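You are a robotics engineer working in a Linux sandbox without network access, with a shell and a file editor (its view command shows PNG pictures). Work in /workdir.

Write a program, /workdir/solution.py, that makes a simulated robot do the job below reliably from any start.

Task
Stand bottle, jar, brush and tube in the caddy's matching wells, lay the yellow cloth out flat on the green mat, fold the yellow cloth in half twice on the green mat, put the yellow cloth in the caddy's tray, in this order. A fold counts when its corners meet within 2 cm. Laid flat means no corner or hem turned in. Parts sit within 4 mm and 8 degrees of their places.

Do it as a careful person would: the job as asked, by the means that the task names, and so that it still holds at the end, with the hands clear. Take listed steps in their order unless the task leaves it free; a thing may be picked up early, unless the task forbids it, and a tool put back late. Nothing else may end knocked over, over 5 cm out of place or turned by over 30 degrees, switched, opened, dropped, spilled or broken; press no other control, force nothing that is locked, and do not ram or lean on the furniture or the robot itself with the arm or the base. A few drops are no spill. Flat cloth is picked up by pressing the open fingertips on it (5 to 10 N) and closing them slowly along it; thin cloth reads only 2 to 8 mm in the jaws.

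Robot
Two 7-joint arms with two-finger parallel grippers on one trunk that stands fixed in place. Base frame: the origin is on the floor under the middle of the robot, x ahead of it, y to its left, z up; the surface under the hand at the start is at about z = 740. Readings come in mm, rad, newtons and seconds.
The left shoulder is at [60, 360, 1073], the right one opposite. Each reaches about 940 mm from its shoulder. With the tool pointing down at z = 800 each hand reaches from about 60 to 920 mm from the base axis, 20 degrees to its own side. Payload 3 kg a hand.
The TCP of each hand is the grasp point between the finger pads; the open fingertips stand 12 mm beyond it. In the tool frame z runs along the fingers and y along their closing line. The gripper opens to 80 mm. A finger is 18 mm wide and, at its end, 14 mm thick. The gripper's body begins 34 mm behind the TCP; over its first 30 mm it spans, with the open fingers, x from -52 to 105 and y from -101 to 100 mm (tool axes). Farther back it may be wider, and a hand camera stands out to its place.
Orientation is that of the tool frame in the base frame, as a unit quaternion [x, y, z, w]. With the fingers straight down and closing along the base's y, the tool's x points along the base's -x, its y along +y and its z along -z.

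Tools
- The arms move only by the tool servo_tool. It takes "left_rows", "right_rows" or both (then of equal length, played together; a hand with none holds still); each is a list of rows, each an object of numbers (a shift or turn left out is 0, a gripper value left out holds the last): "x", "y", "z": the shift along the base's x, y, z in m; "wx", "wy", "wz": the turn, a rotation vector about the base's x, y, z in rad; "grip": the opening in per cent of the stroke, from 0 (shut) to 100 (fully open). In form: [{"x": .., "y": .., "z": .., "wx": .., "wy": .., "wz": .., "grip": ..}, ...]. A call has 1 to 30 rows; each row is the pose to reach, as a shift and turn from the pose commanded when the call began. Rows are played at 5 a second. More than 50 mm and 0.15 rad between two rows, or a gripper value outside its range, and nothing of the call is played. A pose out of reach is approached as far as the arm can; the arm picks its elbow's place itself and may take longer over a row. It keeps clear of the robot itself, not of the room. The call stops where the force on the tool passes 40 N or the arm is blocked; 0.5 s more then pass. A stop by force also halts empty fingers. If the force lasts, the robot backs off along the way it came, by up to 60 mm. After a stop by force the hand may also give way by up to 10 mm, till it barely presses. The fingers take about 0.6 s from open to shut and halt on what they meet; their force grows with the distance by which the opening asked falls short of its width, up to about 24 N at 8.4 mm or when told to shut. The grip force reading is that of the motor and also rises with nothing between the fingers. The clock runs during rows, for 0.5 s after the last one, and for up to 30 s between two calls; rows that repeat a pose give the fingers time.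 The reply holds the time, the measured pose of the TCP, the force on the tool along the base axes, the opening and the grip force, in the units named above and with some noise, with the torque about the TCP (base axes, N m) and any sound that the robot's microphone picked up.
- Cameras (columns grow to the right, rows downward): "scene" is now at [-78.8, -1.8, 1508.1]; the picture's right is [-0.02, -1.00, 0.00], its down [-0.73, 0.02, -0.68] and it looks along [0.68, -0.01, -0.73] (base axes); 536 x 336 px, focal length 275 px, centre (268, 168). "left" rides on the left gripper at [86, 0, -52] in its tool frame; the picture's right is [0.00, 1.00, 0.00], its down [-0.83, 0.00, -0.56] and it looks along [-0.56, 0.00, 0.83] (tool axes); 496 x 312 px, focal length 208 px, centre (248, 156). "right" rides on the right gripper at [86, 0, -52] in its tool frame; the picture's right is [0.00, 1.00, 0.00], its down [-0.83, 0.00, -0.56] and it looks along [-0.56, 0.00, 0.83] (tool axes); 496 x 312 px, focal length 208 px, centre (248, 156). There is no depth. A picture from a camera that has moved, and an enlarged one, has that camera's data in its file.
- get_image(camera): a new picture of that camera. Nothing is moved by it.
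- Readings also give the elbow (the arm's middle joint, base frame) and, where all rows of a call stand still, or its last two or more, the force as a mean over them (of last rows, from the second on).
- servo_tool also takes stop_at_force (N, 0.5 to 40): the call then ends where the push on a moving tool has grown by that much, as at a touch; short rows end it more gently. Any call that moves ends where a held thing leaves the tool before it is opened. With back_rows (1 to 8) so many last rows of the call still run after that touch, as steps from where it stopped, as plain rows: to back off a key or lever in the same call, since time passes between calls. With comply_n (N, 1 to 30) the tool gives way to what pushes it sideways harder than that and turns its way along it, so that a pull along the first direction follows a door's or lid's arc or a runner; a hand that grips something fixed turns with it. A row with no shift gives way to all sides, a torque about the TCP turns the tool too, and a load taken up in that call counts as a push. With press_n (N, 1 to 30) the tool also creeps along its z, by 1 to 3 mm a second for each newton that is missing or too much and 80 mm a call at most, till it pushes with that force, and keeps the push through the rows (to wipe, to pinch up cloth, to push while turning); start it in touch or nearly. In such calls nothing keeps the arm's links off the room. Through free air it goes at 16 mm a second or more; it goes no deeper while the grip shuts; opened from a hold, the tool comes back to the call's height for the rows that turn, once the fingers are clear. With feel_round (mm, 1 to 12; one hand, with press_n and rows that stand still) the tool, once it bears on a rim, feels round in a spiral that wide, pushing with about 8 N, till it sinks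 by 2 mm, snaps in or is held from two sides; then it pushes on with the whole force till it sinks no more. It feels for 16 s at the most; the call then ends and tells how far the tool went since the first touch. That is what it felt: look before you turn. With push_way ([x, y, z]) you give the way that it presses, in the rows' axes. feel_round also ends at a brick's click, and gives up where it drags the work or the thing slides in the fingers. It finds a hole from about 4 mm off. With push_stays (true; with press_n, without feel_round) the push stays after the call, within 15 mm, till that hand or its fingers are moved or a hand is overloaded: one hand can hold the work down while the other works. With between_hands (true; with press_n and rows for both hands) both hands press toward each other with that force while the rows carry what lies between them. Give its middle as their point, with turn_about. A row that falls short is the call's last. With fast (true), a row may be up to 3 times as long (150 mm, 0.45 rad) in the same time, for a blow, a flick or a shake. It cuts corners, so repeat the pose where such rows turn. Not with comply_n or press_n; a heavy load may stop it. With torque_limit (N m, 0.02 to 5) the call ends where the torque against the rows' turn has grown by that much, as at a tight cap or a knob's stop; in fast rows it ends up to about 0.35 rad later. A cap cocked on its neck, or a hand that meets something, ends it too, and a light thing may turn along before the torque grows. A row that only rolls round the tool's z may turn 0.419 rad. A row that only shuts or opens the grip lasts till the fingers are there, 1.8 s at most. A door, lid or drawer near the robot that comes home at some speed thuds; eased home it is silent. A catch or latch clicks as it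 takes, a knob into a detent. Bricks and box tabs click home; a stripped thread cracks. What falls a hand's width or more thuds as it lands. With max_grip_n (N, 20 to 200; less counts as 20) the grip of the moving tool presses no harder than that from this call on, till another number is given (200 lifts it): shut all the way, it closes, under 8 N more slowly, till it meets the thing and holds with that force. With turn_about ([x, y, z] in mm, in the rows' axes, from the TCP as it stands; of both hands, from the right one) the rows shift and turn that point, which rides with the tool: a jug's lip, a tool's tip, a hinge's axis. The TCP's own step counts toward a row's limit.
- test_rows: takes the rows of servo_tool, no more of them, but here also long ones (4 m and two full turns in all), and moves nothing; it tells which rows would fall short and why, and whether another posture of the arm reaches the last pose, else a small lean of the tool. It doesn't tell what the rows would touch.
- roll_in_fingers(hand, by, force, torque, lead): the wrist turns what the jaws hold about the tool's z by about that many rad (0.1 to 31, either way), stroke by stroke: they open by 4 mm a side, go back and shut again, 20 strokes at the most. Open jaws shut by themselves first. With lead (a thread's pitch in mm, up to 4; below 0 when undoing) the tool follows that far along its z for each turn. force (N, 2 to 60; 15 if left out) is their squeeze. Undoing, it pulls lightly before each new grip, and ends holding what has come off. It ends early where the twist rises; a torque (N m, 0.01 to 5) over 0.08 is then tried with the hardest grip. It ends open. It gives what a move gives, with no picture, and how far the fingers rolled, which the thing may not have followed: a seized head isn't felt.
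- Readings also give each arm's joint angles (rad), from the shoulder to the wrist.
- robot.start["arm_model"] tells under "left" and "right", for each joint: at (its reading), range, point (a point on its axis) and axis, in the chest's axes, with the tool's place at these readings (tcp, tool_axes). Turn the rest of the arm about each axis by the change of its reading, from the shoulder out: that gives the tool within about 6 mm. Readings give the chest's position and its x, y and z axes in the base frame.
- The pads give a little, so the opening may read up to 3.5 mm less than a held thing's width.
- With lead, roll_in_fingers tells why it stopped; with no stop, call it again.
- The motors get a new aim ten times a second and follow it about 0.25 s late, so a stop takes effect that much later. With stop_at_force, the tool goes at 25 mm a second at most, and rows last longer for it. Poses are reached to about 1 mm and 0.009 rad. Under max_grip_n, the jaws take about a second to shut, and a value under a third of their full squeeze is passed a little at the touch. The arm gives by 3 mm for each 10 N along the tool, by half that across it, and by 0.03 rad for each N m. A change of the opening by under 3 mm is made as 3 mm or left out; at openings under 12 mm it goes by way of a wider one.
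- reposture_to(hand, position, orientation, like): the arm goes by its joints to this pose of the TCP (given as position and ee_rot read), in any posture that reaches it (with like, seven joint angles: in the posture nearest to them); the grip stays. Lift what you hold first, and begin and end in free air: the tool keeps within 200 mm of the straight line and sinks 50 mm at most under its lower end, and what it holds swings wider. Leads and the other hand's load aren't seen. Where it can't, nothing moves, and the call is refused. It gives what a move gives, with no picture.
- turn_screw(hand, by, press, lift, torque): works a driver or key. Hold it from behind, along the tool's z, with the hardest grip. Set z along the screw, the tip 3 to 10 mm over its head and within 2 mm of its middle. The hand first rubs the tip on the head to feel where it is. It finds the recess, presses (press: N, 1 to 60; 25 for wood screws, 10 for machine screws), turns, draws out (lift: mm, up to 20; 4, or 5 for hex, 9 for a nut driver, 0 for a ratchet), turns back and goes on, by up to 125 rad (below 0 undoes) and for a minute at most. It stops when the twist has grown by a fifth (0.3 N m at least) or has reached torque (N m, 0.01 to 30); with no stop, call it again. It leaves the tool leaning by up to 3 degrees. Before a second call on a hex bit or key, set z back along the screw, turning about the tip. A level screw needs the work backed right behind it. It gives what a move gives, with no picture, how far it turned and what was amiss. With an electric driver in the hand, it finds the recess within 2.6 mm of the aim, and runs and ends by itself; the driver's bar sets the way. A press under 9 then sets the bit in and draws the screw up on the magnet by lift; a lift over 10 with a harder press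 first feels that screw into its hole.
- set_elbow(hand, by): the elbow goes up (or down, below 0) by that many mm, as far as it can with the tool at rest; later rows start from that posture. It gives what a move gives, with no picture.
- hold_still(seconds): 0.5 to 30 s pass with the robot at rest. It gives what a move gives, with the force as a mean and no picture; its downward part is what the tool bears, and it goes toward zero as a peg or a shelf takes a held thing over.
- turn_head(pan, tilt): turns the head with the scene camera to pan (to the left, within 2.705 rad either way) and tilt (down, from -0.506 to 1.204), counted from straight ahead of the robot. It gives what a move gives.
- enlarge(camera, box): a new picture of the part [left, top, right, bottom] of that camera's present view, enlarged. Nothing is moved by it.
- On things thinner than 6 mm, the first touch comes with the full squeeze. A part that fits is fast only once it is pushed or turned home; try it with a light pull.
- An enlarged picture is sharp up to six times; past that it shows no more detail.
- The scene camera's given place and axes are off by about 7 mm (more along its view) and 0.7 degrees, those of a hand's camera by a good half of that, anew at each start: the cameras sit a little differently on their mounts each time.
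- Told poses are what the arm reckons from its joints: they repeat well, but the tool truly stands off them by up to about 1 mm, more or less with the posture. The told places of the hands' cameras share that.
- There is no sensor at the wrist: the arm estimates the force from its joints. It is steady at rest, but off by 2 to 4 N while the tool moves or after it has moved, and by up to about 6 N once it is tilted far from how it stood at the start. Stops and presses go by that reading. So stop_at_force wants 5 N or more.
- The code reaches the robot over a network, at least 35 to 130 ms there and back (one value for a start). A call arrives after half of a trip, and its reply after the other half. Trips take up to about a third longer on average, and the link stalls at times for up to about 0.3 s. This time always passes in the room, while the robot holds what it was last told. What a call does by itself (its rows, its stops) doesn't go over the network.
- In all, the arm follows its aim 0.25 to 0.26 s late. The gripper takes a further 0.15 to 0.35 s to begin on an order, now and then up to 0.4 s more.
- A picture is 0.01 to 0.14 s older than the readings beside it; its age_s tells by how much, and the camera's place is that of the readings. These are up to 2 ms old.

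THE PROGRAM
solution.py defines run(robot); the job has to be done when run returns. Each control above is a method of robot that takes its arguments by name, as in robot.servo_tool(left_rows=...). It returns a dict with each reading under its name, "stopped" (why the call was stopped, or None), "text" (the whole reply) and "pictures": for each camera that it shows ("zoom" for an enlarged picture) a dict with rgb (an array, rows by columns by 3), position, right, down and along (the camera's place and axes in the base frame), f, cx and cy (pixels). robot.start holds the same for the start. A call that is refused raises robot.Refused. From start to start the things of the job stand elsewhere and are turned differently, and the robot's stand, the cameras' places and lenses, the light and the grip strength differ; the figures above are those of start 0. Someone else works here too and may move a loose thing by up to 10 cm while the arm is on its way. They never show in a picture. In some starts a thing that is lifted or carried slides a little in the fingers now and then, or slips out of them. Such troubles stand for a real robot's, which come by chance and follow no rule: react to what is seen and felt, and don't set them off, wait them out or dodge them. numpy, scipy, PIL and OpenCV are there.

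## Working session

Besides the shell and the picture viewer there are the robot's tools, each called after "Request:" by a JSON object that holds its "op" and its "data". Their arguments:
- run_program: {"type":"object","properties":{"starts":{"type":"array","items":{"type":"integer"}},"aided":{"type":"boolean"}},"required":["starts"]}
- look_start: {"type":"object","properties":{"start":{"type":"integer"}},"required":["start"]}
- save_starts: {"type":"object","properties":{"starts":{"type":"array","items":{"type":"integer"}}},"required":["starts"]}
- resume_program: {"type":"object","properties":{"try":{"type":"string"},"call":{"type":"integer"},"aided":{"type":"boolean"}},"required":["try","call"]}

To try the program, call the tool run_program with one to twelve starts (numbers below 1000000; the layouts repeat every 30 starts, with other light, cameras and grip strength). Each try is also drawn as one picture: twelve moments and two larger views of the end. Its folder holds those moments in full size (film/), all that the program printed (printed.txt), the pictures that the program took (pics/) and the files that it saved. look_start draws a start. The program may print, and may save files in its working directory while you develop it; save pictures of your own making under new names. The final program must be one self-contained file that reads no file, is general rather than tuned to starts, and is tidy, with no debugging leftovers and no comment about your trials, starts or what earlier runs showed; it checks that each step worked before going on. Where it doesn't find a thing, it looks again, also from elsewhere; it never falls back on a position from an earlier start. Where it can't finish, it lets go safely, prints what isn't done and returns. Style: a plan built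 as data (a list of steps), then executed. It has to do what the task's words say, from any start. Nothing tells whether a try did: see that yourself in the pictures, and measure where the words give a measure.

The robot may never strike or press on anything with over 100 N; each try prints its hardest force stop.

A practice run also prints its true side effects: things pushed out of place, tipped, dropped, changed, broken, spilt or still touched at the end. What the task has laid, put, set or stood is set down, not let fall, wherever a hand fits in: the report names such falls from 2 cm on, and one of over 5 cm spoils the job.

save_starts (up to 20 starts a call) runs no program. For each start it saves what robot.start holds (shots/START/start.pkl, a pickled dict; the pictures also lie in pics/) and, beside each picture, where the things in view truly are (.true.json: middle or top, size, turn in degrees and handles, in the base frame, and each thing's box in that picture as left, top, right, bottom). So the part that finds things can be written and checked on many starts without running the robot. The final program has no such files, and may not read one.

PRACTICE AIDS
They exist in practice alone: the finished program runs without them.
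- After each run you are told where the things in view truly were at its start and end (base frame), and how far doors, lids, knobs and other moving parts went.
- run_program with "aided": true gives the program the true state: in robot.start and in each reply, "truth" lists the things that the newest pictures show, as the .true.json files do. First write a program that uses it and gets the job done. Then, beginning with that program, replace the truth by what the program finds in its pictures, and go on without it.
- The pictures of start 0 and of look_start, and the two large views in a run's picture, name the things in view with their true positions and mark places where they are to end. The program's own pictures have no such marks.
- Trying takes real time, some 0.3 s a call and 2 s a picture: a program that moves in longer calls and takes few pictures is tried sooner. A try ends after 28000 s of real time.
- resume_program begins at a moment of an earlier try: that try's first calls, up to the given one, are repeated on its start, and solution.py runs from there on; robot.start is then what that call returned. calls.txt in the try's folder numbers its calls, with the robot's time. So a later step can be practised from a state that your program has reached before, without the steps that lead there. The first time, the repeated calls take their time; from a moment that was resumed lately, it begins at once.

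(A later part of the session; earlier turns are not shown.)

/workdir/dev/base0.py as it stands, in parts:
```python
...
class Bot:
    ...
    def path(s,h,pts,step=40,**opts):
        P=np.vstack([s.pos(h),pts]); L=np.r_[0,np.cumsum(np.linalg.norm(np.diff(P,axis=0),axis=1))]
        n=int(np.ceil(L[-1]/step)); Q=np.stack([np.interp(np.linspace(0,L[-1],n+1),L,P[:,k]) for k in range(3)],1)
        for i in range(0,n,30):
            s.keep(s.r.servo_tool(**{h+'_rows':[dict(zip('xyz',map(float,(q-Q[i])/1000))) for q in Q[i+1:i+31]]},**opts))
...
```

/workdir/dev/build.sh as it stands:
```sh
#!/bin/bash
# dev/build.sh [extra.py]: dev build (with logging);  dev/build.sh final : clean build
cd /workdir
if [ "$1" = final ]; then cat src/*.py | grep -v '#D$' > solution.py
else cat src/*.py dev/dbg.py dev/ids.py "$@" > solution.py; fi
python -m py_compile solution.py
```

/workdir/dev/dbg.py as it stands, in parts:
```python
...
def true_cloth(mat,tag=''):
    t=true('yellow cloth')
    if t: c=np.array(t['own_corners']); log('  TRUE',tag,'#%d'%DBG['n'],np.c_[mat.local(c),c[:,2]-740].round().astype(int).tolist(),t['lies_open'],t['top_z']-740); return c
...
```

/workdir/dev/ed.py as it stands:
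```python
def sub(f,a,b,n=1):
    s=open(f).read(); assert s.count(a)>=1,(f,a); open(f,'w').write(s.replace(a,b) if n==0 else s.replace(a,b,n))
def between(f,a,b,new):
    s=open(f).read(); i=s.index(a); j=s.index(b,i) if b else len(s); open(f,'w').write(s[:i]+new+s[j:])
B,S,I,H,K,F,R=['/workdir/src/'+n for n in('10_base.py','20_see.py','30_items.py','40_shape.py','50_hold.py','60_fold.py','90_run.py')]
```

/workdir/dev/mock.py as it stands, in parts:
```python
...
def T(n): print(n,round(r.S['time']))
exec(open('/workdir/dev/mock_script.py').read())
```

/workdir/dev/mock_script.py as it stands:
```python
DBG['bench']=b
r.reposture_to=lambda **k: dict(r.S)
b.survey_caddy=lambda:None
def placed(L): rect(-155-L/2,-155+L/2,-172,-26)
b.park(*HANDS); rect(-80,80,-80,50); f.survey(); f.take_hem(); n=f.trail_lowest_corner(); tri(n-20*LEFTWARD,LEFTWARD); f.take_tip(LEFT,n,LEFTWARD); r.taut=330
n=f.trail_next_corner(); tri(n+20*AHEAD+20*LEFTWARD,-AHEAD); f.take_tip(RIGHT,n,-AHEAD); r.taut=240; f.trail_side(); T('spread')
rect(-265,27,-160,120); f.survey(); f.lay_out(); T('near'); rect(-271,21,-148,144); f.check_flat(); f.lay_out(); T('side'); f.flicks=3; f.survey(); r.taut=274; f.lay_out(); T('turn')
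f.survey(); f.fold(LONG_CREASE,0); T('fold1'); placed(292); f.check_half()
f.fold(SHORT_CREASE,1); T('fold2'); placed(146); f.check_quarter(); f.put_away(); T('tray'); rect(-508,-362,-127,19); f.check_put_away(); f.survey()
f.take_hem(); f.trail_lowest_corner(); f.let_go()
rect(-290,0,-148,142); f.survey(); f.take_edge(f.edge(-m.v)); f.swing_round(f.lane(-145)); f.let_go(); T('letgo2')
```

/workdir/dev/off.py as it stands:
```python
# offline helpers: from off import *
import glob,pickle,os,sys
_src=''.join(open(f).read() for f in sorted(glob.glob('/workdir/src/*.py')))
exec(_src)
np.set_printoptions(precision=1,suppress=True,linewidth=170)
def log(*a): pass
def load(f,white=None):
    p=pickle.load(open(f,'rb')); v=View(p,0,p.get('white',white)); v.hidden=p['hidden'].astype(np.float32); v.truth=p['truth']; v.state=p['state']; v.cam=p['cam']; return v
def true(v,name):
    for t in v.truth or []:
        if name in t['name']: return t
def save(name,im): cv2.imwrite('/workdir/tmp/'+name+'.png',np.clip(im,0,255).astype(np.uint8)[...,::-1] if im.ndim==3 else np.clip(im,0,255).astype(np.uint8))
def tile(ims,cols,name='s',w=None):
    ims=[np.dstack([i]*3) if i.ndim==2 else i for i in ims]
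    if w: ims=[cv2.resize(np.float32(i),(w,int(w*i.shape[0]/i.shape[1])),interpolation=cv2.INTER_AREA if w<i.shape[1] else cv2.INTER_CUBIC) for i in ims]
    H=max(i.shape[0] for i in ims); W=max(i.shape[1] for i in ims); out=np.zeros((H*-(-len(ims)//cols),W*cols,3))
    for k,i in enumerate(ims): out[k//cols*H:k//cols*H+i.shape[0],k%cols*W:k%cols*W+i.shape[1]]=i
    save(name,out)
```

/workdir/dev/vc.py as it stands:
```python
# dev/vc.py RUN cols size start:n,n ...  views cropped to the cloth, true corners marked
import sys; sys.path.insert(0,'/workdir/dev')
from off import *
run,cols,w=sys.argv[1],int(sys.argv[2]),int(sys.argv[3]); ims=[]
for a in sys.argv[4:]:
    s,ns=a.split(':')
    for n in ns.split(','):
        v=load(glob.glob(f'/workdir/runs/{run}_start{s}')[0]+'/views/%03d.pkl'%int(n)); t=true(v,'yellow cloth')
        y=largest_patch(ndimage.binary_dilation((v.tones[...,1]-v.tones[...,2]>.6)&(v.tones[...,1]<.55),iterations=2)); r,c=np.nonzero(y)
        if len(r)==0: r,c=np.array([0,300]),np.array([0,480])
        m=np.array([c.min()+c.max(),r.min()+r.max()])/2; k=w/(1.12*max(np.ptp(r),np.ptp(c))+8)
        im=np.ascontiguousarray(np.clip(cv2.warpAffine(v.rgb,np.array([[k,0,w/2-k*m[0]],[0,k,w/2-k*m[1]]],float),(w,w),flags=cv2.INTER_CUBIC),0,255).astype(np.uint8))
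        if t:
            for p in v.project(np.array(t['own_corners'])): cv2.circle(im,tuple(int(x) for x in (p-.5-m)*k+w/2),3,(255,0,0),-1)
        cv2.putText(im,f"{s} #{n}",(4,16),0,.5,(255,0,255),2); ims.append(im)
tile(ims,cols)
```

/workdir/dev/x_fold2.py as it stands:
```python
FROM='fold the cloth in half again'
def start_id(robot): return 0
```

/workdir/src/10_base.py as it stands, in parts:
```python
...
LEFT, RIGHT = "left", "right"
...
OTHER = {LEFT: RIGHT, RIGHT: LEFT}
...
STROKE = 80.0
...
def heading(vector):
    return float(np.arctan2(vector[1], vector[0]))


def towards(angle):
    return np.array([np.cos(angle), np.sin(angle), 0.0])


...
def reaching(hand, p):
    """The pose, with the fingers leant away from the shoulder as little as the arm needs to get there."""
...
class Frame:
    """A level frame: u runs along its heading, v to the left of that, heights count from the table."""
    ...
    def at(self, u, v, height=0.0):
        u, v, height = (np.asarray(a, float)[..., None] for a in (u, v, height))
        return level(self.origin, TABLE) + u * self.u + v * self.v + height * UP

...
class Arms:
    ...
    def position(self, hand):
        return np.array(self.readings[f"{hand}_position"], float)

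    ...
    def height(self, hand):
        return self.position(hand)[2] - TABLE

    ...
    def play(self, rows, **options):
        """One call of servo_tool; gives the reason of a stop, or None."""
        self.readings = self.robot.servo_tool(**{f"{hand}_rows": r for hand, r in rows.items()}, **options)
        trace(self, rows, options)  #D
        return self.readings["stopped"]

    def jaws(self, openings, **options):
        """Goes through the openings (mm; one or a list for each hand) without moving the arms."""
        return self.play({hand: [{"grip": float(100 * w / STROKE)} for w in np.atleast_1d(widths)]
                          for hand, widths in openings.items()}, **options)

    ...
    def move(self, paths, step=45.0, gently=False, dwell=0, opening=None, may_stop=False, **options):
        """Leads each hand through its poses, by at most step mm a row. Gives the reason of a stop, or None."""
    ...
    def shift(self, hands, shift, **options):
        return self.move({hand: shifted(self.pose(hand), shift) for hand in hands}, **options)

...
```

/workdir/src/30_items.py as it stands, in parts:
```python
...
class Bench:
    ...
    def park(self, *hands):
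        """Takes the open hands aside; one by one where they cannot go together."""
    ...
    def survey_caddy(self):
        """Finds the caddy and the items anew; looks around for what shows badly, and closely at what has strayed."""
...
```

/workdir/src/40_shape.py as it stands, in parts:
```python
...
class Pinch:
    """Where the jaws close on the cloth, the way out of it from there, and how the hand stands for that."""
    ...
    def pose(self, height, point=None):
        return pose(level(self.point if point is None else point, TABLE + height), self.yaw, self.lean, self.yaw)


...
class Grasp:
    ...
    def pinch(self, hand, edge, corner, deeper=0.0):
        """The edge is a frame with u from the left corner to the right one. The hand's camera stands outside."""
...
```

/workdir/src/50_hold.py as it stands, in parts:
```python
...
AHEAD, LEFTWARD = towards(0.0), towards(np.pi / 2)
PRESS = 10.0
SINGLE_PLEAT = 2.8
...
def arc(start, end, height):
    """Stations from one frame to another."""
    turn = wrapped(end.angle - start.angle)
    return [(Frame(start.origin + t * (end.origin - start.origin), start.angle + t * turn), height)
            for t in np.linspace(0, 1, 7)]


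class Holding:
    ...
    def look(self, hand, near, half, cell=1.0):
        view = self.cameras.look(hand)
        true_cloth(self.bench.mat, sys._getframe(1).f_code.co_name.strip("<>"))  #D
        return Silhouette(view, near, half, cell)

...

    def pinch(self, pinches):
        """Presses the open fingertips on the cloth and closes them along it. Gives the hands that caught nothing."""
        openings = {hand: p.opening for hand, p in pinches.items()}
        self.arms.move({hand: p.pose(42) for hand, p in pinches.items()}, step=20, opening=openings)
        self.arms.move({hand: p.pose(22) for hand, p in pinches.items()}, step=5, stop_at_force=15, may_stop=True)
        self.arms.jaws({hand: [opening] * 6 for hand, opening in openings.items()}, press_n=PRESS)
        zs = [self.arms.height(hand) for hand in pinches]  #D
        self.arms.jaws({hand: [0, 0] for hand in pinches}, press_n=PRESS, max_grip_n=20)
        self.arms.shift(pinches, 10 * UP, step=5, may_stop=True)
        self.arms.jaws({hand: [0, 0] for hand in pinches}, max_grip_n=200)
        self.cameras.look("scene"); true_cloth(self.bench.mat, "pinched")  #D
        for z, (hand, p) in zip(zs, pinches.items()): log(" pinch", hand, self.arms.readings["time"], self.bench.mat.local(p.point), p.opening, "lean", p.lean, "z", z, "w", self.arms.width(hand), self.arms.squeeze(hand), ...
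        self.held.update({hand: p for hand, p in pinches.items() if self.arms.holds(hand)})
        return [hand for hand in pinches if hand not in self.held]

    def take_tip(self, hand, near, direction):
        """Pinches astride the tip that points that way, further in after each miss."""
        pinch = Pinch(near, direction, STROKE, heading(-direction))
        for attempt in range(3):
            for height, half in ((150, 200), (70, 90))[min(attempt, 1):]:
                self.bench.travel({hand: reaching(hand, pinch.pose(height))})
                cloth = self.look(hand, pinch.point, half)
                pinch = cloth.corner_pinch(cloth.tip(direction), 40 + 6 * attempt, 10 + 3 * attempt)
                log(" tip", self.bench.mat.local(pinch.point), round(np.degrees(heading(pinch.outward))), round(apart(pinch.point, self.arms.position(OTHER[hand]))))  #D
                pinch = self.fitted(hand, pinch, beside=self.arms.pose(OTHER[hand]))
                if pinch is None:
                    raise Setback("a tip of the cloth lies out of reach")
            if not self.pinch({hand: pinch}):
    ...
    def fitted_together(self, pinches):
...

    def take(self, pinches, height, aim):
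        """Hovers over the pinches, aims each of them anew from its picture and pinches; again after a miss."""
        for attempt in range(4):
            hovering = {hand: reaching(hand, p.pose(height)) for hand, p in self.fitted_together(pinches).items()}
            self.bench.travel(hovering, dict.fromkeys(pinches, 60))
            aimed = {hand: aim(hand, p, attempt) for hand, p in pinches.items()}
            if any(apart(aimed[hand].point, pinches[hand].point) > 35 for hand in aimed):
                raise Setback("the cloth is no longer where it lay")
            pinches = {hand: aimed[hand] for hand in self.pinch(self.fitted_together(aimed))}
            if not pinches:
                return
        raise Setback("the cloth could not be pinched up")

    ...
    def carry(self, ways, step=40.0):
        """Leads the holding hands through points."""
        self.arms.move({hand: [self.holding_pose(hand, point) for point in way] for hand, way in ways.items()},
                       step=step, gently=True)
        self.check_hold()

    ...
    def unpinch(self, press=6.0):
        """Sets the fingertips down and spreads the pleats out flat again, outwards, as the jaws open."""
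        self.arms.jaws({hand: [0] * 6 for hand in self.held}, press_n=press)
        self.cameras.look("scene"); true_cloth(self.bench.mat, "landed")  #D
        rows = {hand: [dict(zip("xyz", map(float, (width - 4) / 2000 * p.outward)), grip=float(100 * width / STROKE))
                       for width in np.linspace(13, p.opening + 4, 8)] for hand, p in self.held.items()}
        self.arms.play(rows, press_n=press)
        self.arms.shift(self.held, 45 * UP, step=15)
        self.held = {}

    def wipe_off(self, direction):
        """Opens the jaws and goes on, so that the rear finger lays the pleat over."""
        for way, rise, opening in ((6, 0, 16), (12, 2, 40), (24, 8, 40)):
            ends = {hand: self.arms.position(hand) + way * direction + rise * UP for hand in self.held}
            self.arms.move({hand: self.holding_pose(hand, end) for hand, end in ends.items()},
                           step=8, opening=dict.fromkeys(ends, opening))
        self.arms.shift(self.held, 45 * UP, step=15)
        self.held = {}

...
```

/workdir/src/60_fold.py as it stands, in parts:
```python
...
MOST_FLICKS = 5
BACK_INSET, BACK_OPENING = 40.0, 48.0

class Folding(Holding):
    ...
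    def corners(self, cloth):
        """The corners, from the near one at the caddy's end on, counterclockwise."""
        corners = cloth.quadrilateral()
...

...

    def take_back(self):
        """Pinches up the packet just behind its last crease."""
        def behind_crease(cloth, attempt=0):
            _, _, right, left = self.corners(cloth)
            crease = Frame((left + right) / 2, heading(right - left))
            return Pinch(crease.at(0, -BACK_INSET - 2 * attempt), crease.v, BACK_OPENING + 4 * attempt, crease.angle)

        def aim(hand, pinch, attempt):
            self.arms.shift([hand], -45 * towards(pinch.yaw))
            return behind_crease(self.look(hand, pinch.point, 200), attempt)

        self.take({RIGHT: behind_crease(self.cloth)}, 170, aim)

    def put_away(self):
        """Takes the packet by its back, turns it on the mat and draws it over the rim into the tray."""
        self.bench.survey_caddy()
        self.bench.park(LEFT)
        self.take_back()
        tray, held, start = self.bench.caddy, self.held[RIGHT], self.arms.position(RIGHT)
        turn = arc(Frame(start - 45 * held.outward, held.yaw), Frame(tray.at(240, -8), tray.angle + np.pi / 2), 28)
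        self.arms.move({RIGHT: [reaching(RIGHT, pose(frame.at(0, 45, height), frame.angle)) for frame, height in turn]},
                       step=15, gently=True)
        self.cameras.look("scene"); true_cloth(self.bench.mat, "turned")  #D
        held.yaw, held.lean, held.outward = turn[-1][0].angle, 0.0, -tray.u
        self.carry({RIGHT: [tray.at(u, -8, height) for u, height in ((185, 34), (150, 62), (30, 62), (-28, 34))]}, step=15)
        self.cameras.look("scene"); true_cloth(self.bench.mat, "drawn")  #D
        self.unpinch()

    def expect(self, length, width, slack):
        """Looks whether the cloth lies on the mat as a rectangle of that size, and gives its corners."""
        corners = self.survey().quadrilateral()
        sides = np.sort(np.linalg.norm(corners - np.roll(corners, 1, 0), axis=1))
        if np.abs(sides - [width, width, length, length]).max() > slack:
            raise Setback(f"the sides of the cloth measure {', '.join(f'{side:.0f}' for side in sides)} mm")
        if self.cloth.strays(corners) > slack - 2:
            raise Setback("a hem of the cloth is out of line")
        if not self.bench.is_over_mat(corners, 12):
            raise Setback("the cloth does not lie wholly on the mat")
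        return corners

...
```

```bash
cd /workdir; grep -v -E "^(error|mat|caddy| fills|VARIANT)|TRUE aim" runs/036*/log.txt | cut -c1-250
```

```text
DONE 396.2 find the mat, the caddy and the items
  TRUE survey #11 [[-306, -165, 4], [-297, -170, 6], [-11, -166, 2], [-13, -166, 1]] 0.49 12.0
 shape [[-307.0, -171.0], [-9.0, -172.0], [-7.0, -25.0], [-303.0, -22.0]] sides [298.0, 148.0, 295.0, 149.0] stray 6 gaps [7.0, 6.0, 0.0, 2.0] trueoff [6.0, 6.0, 142.0, 143.0] meet [3.0, 11.0, 284.0, 286.0, 293.0, 296.0] area 445
DONE 405.2 find the cloth
TEXT 415.7 left hand out of reach, approached as far as the arm can: row 4 (row 4: the arm would meet the other arm; short by 4.0 mm and 0.0 rad)
STOP 419.0 stopped in row 1 (right hand): the arm was blocked; the commanded pose is now the measured
  TRUE pinched #14 [[-282, -159, 3], [-269, -165, 7], [-45, -171, 4], [-40, -168, 1]] 0.41 36.0
 pinch left 420.9 [-157.2, -40.6] 70.0 lean 0.1 z 15.2 w 3.8 41.4 OK
 pinch right 420.9 [-158.5, -157.1] 70.0 lean 0.36 z 17.1 w 3.8 41.3 OK
  TRUE lifted #15 [[-161, -163, 26], [-166, -170, 46], [-151, -170, 39], [-160, -164, 30]] 0.07 183.0
  TRUE preedge #16 [[-95, -226, 26], [-86, -231, 48], [-93, -216, 39], [-95, -225, 30]] 0.08 184.0
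  TRUE drawn #17 [[-85, -167, 5], [-81, -154, 9], [-79, -148, 1], [-82, -161, 2]] 0.23 35.0
 unwound left 446.7 [-0.3, -0.5, 0.2, 2.6, 0.1, 1.0, -0.2]
  TRUE survey #19 [[-86, -168, 5], [-83, -155, 10], [-80, -149, 1], [-83, -163, 2]] 0.27 16.0
 shape [[-230.0, -163.0], [-75.0, -170.0], [-82.0, -6.0], [-224.0, -14.0]] sides [155.0, 163.0, 142.0, 150.0] stray 7 gaps [3.0, 9.0, 4.0, 0.0] trueoff [144.0, 11.0, 143.0, 198.0] meet [7.0, 11.0, 11.0, 14.0, 15.0, 21.0] area 233
DONE 449.1 fold the cloth in half again
 unwound left 454.3 [-1.0, -0.9, 1.5, 2.3, 1.0, 1.2, 0.5]
 unwound left 459.8 [0.2, -0.1, 0.3, 2.5, 0.1, 0.8, -0.4]
  TRUE pinched #24 [[-87, -166, 3], [-88, -141, 11], [-81, -150, 1], [-85, -163, 1]] 0.24 33.0
 pinch right 484.3 [-150.0, -53.1] 48.0 lean 0.0 z 15.6 w 2.1 41.3 OK
  TRUE turned #25 [[-103, -86, 4], [-141, -62, 11], [-110, -69, 2], [-103, -81, 2]] 0.25 34.0
  TRUE drawn #26 [[-297, -8, 18], [-381, -11, 15], [-308, 2, 19], [-298, -4, 14]] 0.28 41.0
  TRUE landed #27 [[-301, -12, 24], [-385, -11, 15], [-310, -2, 23], [-301, -9, 20]] 0.28 40.0
  TRUE intray #28 [[133, 42, 32], [47, 46, 15], [120, 53, 27], [133, 46, 27]] 0.28 39.0
 shape [[-466.0, -132.0], [-316.0, -149.0], [-290.0, 2.0], [-486.0, 9.0]] sides [151.0, 154.0, 196.0, 142.0] stray 20 gaps [4.0, 7.0, 0.0, 5.0] trueoff [144.0, 136.0, 19.0, 98.0] meet [7.0, 15.0, 18.0, 74.0, 86.0, 87.0] area 258
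SETBACK 503.9 put the cloth in the t : the cloth does not lie within the tray ['check_put_away']
```

```bash
cd /workdir; python dev/vc.py 036 4 380 9:16,17,19,23,24,25,26,28
```

```text
(no output)
```

View /workdir/tmp/s.png

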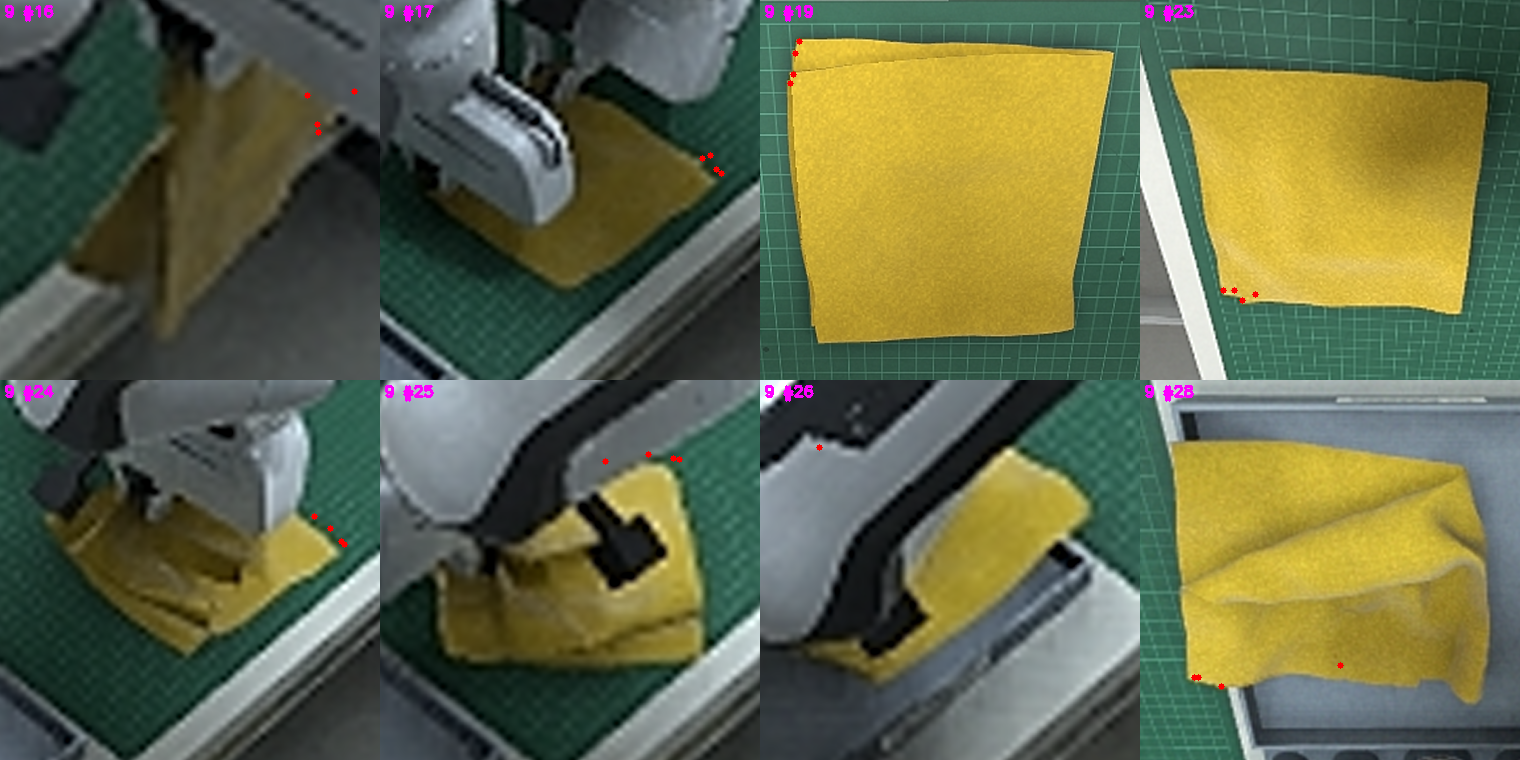

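```bash
cd /workdir
python - <<'E'
import sys; sys.path.insert(0,'/workdir/dev')
from ed import *
between(F,'    def take_back(self):','    def expect(self','''    def take_back(self):
        """Holds the packet down with one finger, and sweeps its back up against it with the other."""
        def astride_back(cloth, attempt=0):
            _, _, right, left = self.corners(cloth)
            back = Frame((left + right) / 2, heading(right - left))
            depth = BACK_DEPTH + 3 * attempt
            return Pinch(back.at(0, (BACK_GAP - depth) / 2), back.v, depth + BACK_GAP, back.angle)

        def aim(hand, pinch, attempt):
            self.arms.shift([hand], -45 * towards(pinch.yaw))
            return astride_back(self.look(hand, pinch.point, 200), attempt)

        self.take({RIGHT: astride_back(self.cloth)}, 170, aim, self.scoop)

    def put_away(self):
        """Takes the packet by its back, turns it on the mat and draws it over the rim into the tray."""
        self.bench.survey_caddy()
        self.bench.park(LEFT)
        self.take_back()
        tray, held, start = self.bench.caddy, self.held[RIGHT], self.arms.position(RIGHT)
        turn = arc(Frame(start - 50 * held.outward, held.yaw), Frame(tray.at(240, -8), tray.angle + np.pi / 2), 28)
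        self.arms.move({RIGHT: [reaching(RIGHT, pose(frame.at(0, 50, height), frame.angle)) for frame, height in turn]},
                       step=15, gently=True)
        self.cameras.look("scene"); true_cloth(self.bench.mat, "turned")  #D
        held.yaw, held.lean, held.outward = turn[-1][0].angle, 0.0, -tray.u
        self.carry({RIGHT: [tray.at(u, -8, height) for u, height in INTO_THE_TRAY]}, step=15)
        self.cameras.look("scene"); true_cloth(self.bench.mat, "drawn")  #D
        self.wipe_off(-tray.u)

''')
sub(F,'BACK_INSET, BACK_OPENING = 40.0, 48.0','BACK_DEPTH, BACK_GAP = 28.0, 10.0\nINTO_THE_TRAY = [(175, 36), (145, 52), (70, 52), (10, 34), (-42, 26)]')
sub(K,'''    def pinch(self, pinches):
        """Presses the open fingertips on the cloth and closes them along it. Gives the hands that caught nothing."""
        openings = {hand: p.opening for hand, p in pinches.items()}
        self.arms.move({hand: p.pose(42) for hand, p in pinches.items()}, step=20, opening=openings)
        self.arms.move({hand: p.pose(22) for hand, p in pinches.items()}, step=5, stop_at_force=15, may_stop=True)
        self.arms.jaws({hand: [opening] * 6 for hand, opening in openings.items()}, press_n=PRESS)
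        zs = [self.arms.height(hand) for hand in pinches]  #D
        self.arms.jaws({hand: [0, 0] for hand in pinches}, press_n=PRESS, max_grip_n=20)
''','''    def pinch(self, pinches):
        """Presses the open fingertips on the cloth and closes them along it. Gives the hands that caught nothing."""
        self._press(pinches, PRESS)
        return self._shut(pinches, PRESS)

    def scoop(self, pinches):
        """The same, but the inner finger stays where it is, and the outer one comes to it."""
        self._press(pinches, SCOOP_PRESS)
        self._slide_outer_fingers(pinches, lambda p: np.linspace(p.opening, 12, 8), SCOOP_PRESS)
        self.cameras.look("scene"); true_cloth(self.bench.mat, "scooped")  #D
        return self._shut(pinches, SCOOP_PRESS)

    def _slide_outer_fingers(self, pinches, widths, press):
        rows = {hand: [dict(zip("xyz", map(float, (width - self.arms.width(hand)) / 2000 * p.outward)),
                            grip=float(100 * width / STROKE)) for width in widths(p)] for hand, p in pinches.items()}
        self.arms.play(rows, press_n=press)

    def _press(self, pinches, press):
        openings = {hand: p.opening for hand, p in pinches.items()}
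        self.arms.move({hand: p.pose(42) for hand, p in pinches.items()}, step=20, opening=openings)
        self.arms.move({hand: p.pose(22) for hand, p in pinches.items()}, step=5, stop_at_force=15, may_stop=True)
        self.arms.jaws({hand: [opening] * 6 for hand, opening in openings.items()}, press_n=press)

    def _shut(self, pinches, press):
        zs = [self.arms.height(hand) for hand in pinches]  #D
        self.arms.jaws({hand: [0, 0] for hand in pinches}, press_n=press, max_grip_n=20)
''')
sub(K,'PRESS = 10.0','PRESS, SCOOP_PRESS = 10.0, 6.0')
sub(K,'''        rows = {hand: [dict(zip("xyz", map(float, (width - 4) / 2000 * p.outward)), grip=float(100 * width / STROKE))
                       for width in np.linspace(13, p.opening + 4, 8)] for hand, p in self.held.items()}
        self.arms.play(rows, press_n=press)
''','''        self._slide_outer_fingers(self.held, lambda p: np.linspace(13, p.opening + 4, 8), press)
''')
sub(K,'def take(self, pinches, height, aim):','def take(self, pinches, height, aim, pinch=None):')
sub(K,'for hand in self.pinch(self.fitted_together(aimed))}','for hand in (pinch or self.pinch)(self.fitted_together(aimed))}')
E
cat > dev/x_tray.py <<'E'
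FROM='put the cloth in the tray'
def start_id(robot): return 0
E
dev/build.sh dev/x_tray.py; python dev/mock.py | tail -3; awk '$2>448.5 && $2<451' runs/036_start9/calls.txt
```

```text
  ! ['<module>', 'put_away', 'wipe_off', 'shift', 'move'] gap 105 room 2 []
tray 262
letgo2 333
264 449.1 s servo_tool
265 449.1 s get_image
266 449.7 s get_image
267 449.7 s enlarge
```

```bash
cd /workdir; python - <<'E'
import sys; sys.path.insert(0,'/workdir/dev')
from ed import *
sub(K,'''    def wipe_off(self, direction):''','''    def wipe_off(self, direction, widest=40):''')
sub(K,'((6, 0, 16), (12, 2, 40), (24, 8, 40))','((6, 0, 16), (12, 2, widest), (4 + widest / 2, 8, widest))')
sub(F,'self.wipe_off(-tray.u)','self.wipe_off(-tray.u, 20)')
E
dev/build.sh dev/x_tray.py; python dev/mock.py | tail -3
```

```text
fold2 230
tray 262
letgo2 333
```

Request:
{"op": "resume_program", "data": {"try": "036_start9", "call": 267, "aided": true}}

```text
start 9: the program ran to its end; ended at 541 s after 58 calls; force stops 0; side effects: none; picture: runs/037_start9/film.png
truly, at the start (base frame, mm): alcohol bottle middle [477.0, 152.0, 788.0], turned -45.0 degrees; flux jar middle [481.0, 7.0, 765.0], turned -45.0 degrees; dusting brush middle [407.0, 74.0, 783.0], turned -45.0 degrees; swab tube middle [548.0, 81.0, 778.0], turned -45.0 degrees; yellow cloth middle [819.0, -204.0, 758.0], its own corners [[892.0, -138.0, 741.0], [866.0, -225.0, 741.0], [788.0, -258.0, 744.0], [729.0, -131.0, 741.0]], 21% lying open; green mat top [827.0, -191.0, 740.0], turned -45.0 degrees; caddy's tray top [481.0, 78.0, 744.0], turned -45.0 degrees; cleaning caddy middle [506.0, 103.0, 751.0], turned -45.0 degrees
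truly, at the end (base frame, mm): alcohol bottle middle [523.0, 238.0, 788.0], turned -45.0 degrees; flux jar middle [569.0, 192.0, 765.0], turned -45.0 degrees; dusting brush middle [612.0, 151.0, 783.0], turned -45.0 degrees; swab tube middle [649.0, 116.0, 778.0], turned -44.0 degrees; yellow cloth middle [484.0, 62.0, 748.0], its own corners [[584.0, 57.0, 750.0], [573.0, 72.0, 755.0], [577.0, 70.0, 746.0], [584.0, 61.0, 747.0]], 26% lying open; green mat top [827.0, -191.0, 740.0], turned -45.0 degrees; caddy's tray top [481.0, 78.0, 744.0], turned -45.0 degrees; cleaning caddy middle [505.0, 102.0, 751.0], turned -45.0 degrees
All is done.
```

```bash
cd /workdir; grep -v -E "^(error|mat|caddy| fills|VARIANT| unw)|TRUE aim" runs/037*/log.txt | cut -c1-250
```

```text
DONE 474.6 find the mat, the caddy and the items
  TRUE survey #11 [[-86, -168, 5], [-82, -154, 10], [-79, -148, 1], [-83, -162, 2]] 0.27 16.0
 shape [[-229.0, -163.0], [-74.0, -170.0], [-81.0, -7.0], [-223.0, -13.0]] sides [155.0, 163.0, 142.0, 150.0] stray 7 gaps [2.0, 9.0, 3.0, 1.0] trueoff [143.0, 12.0, 142.0, 197.0] meet [7.0, 11.0, 11.0, 14.0, 15.0, 21.0] area 233
DONE 483.7 find the cloth
  TRUE scooped #16 [[-86, -165, 5], [-81, -152, 9], [-78, -146, 1], [-82, -160, 2]] 0.25 27.0
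  TRUE pinched #17 [[-85, -165, 5], [-82, -150, 10], [-78, -146, 1], [-82, -160, 2]] 0.24 36.0
 pinch right 518.8 [-150.9, -23.1] 38.0 lean 0.0 z 15.5 w 3.4 41.6 OK
  TRUE turned #18 [[-107, -30, 4], [-122, -23, 10], [-124, -18, 1], [-112, -26, 2]] 0.23 43.0
  TRUE drawn #19 [[-346, 6, 10], [-365, 8, 15], [-360, 11, 6], [-349, 8, 7]] 0.23 44.0
  TRUE intray #20 [[86, 60, 10], [68, 63, 15], [72, 64, 6], [84, 63, 7]] 0.26 26.0
 shape [[-494.0, -140.0], [-349.0, -137.0], [-346.0, 11.0], [-504.0, 7.0]] sides [145.0, 147.0, 157.0, 148.0] stray 4 gaps [2.0, 3.0, 5.0, 7.0] trueoff [195.0, 142.0, 6.0, 136.0] meet [5.0, 10.0, 11.0, 15.0, 17.0, 19.0] area 224
DONE 538.2 put the cloth in the tray
```

```bash
cd /workdir; python dev/vc.py 037 3 400 9:16,17,18,19,20
```

```text
(no output)
```

View /workdir/tmp/s.png

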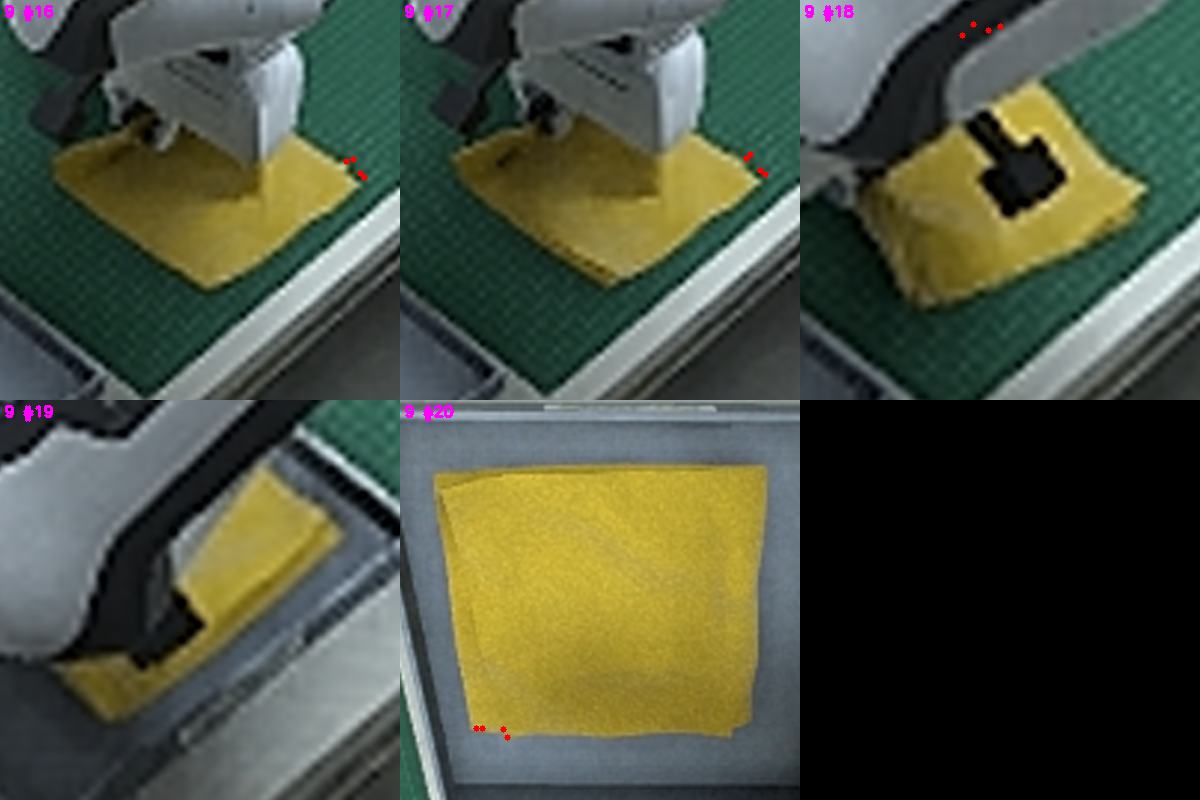

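```bash
cd /workdir
python dev/vc.py 032 4 400 0:68,37 3:60 7:35 9:50,37 13:48 17:39 1:61,39,50 2:59
```

```text
(no output)
```

View /workdir/tmp/s.png

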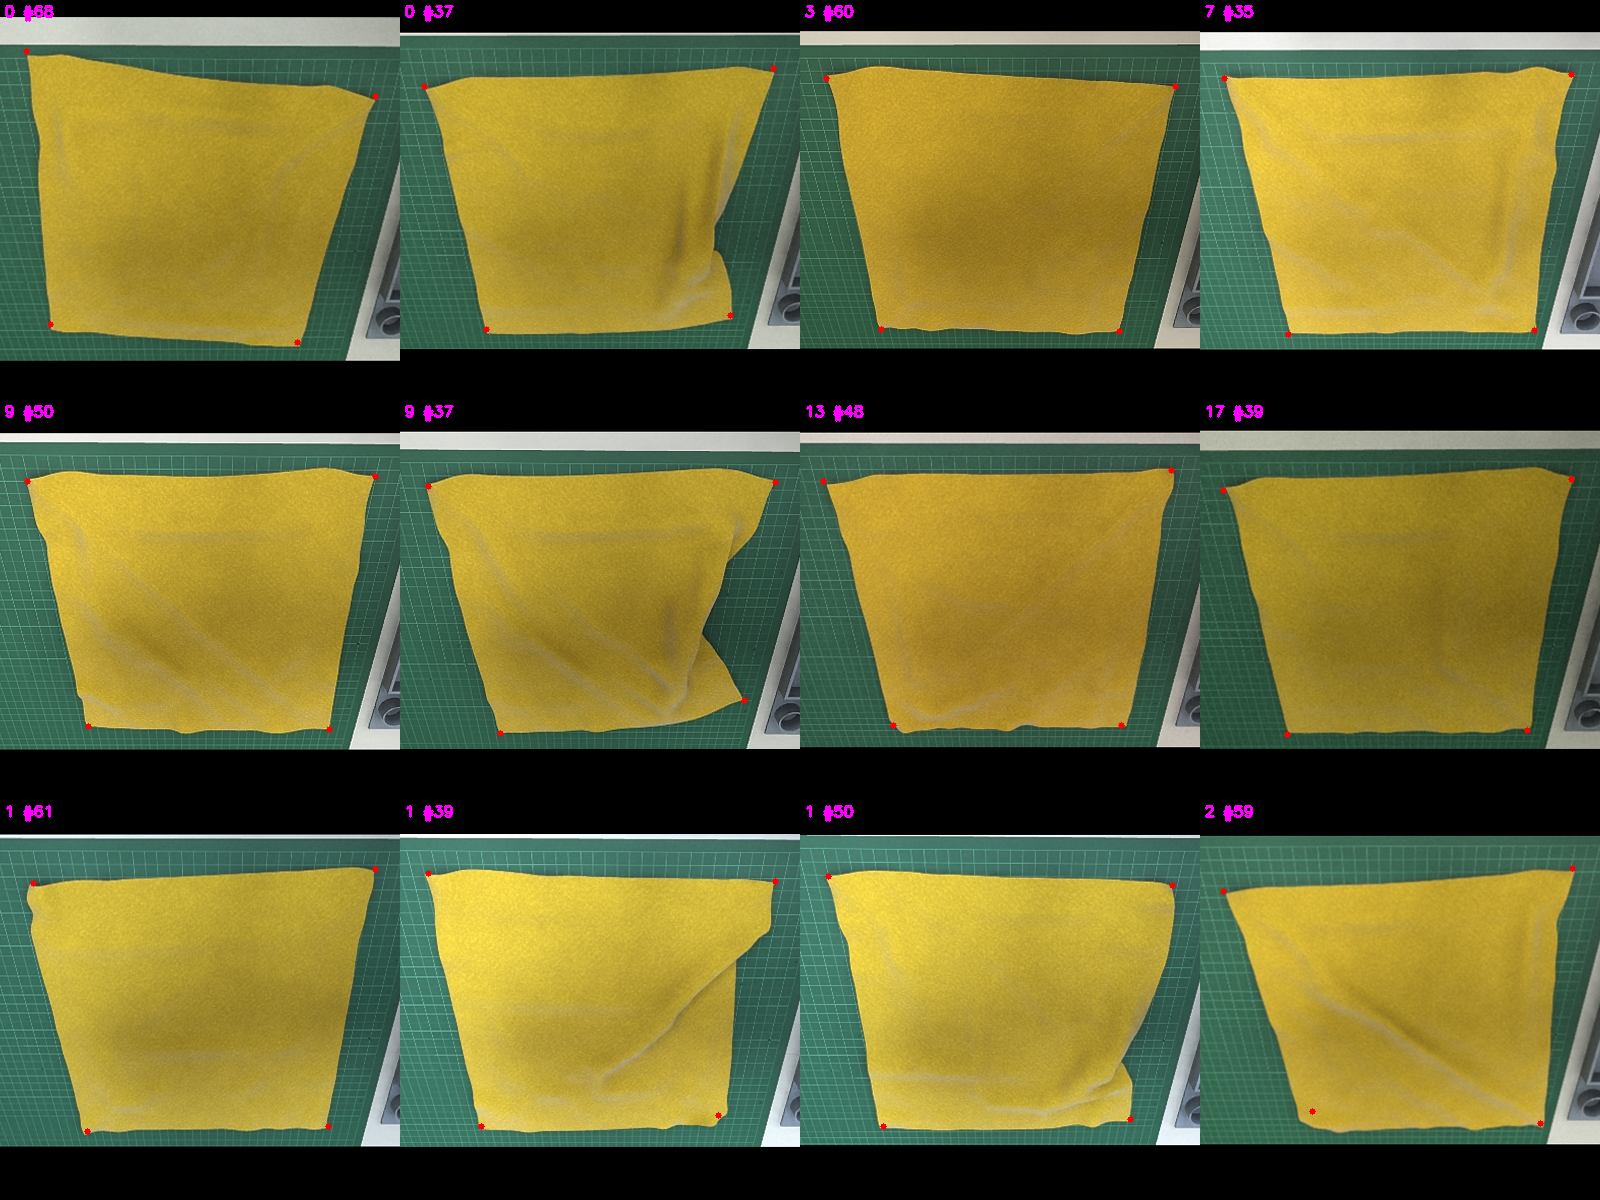

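```bash
cd /workdir; a=""; for s in 0 1 3 4 7 8 9 13 17 24; do n=$(grep -m1 "TRUE preside" runs/032_start$s/log.txt | grep -o "#[0-9]*" | tr -d '#'); a="$a $s:$n,$((n+3))"; done; python dev/vc.py 032 6 270 $a
```

```text
(no output)
```

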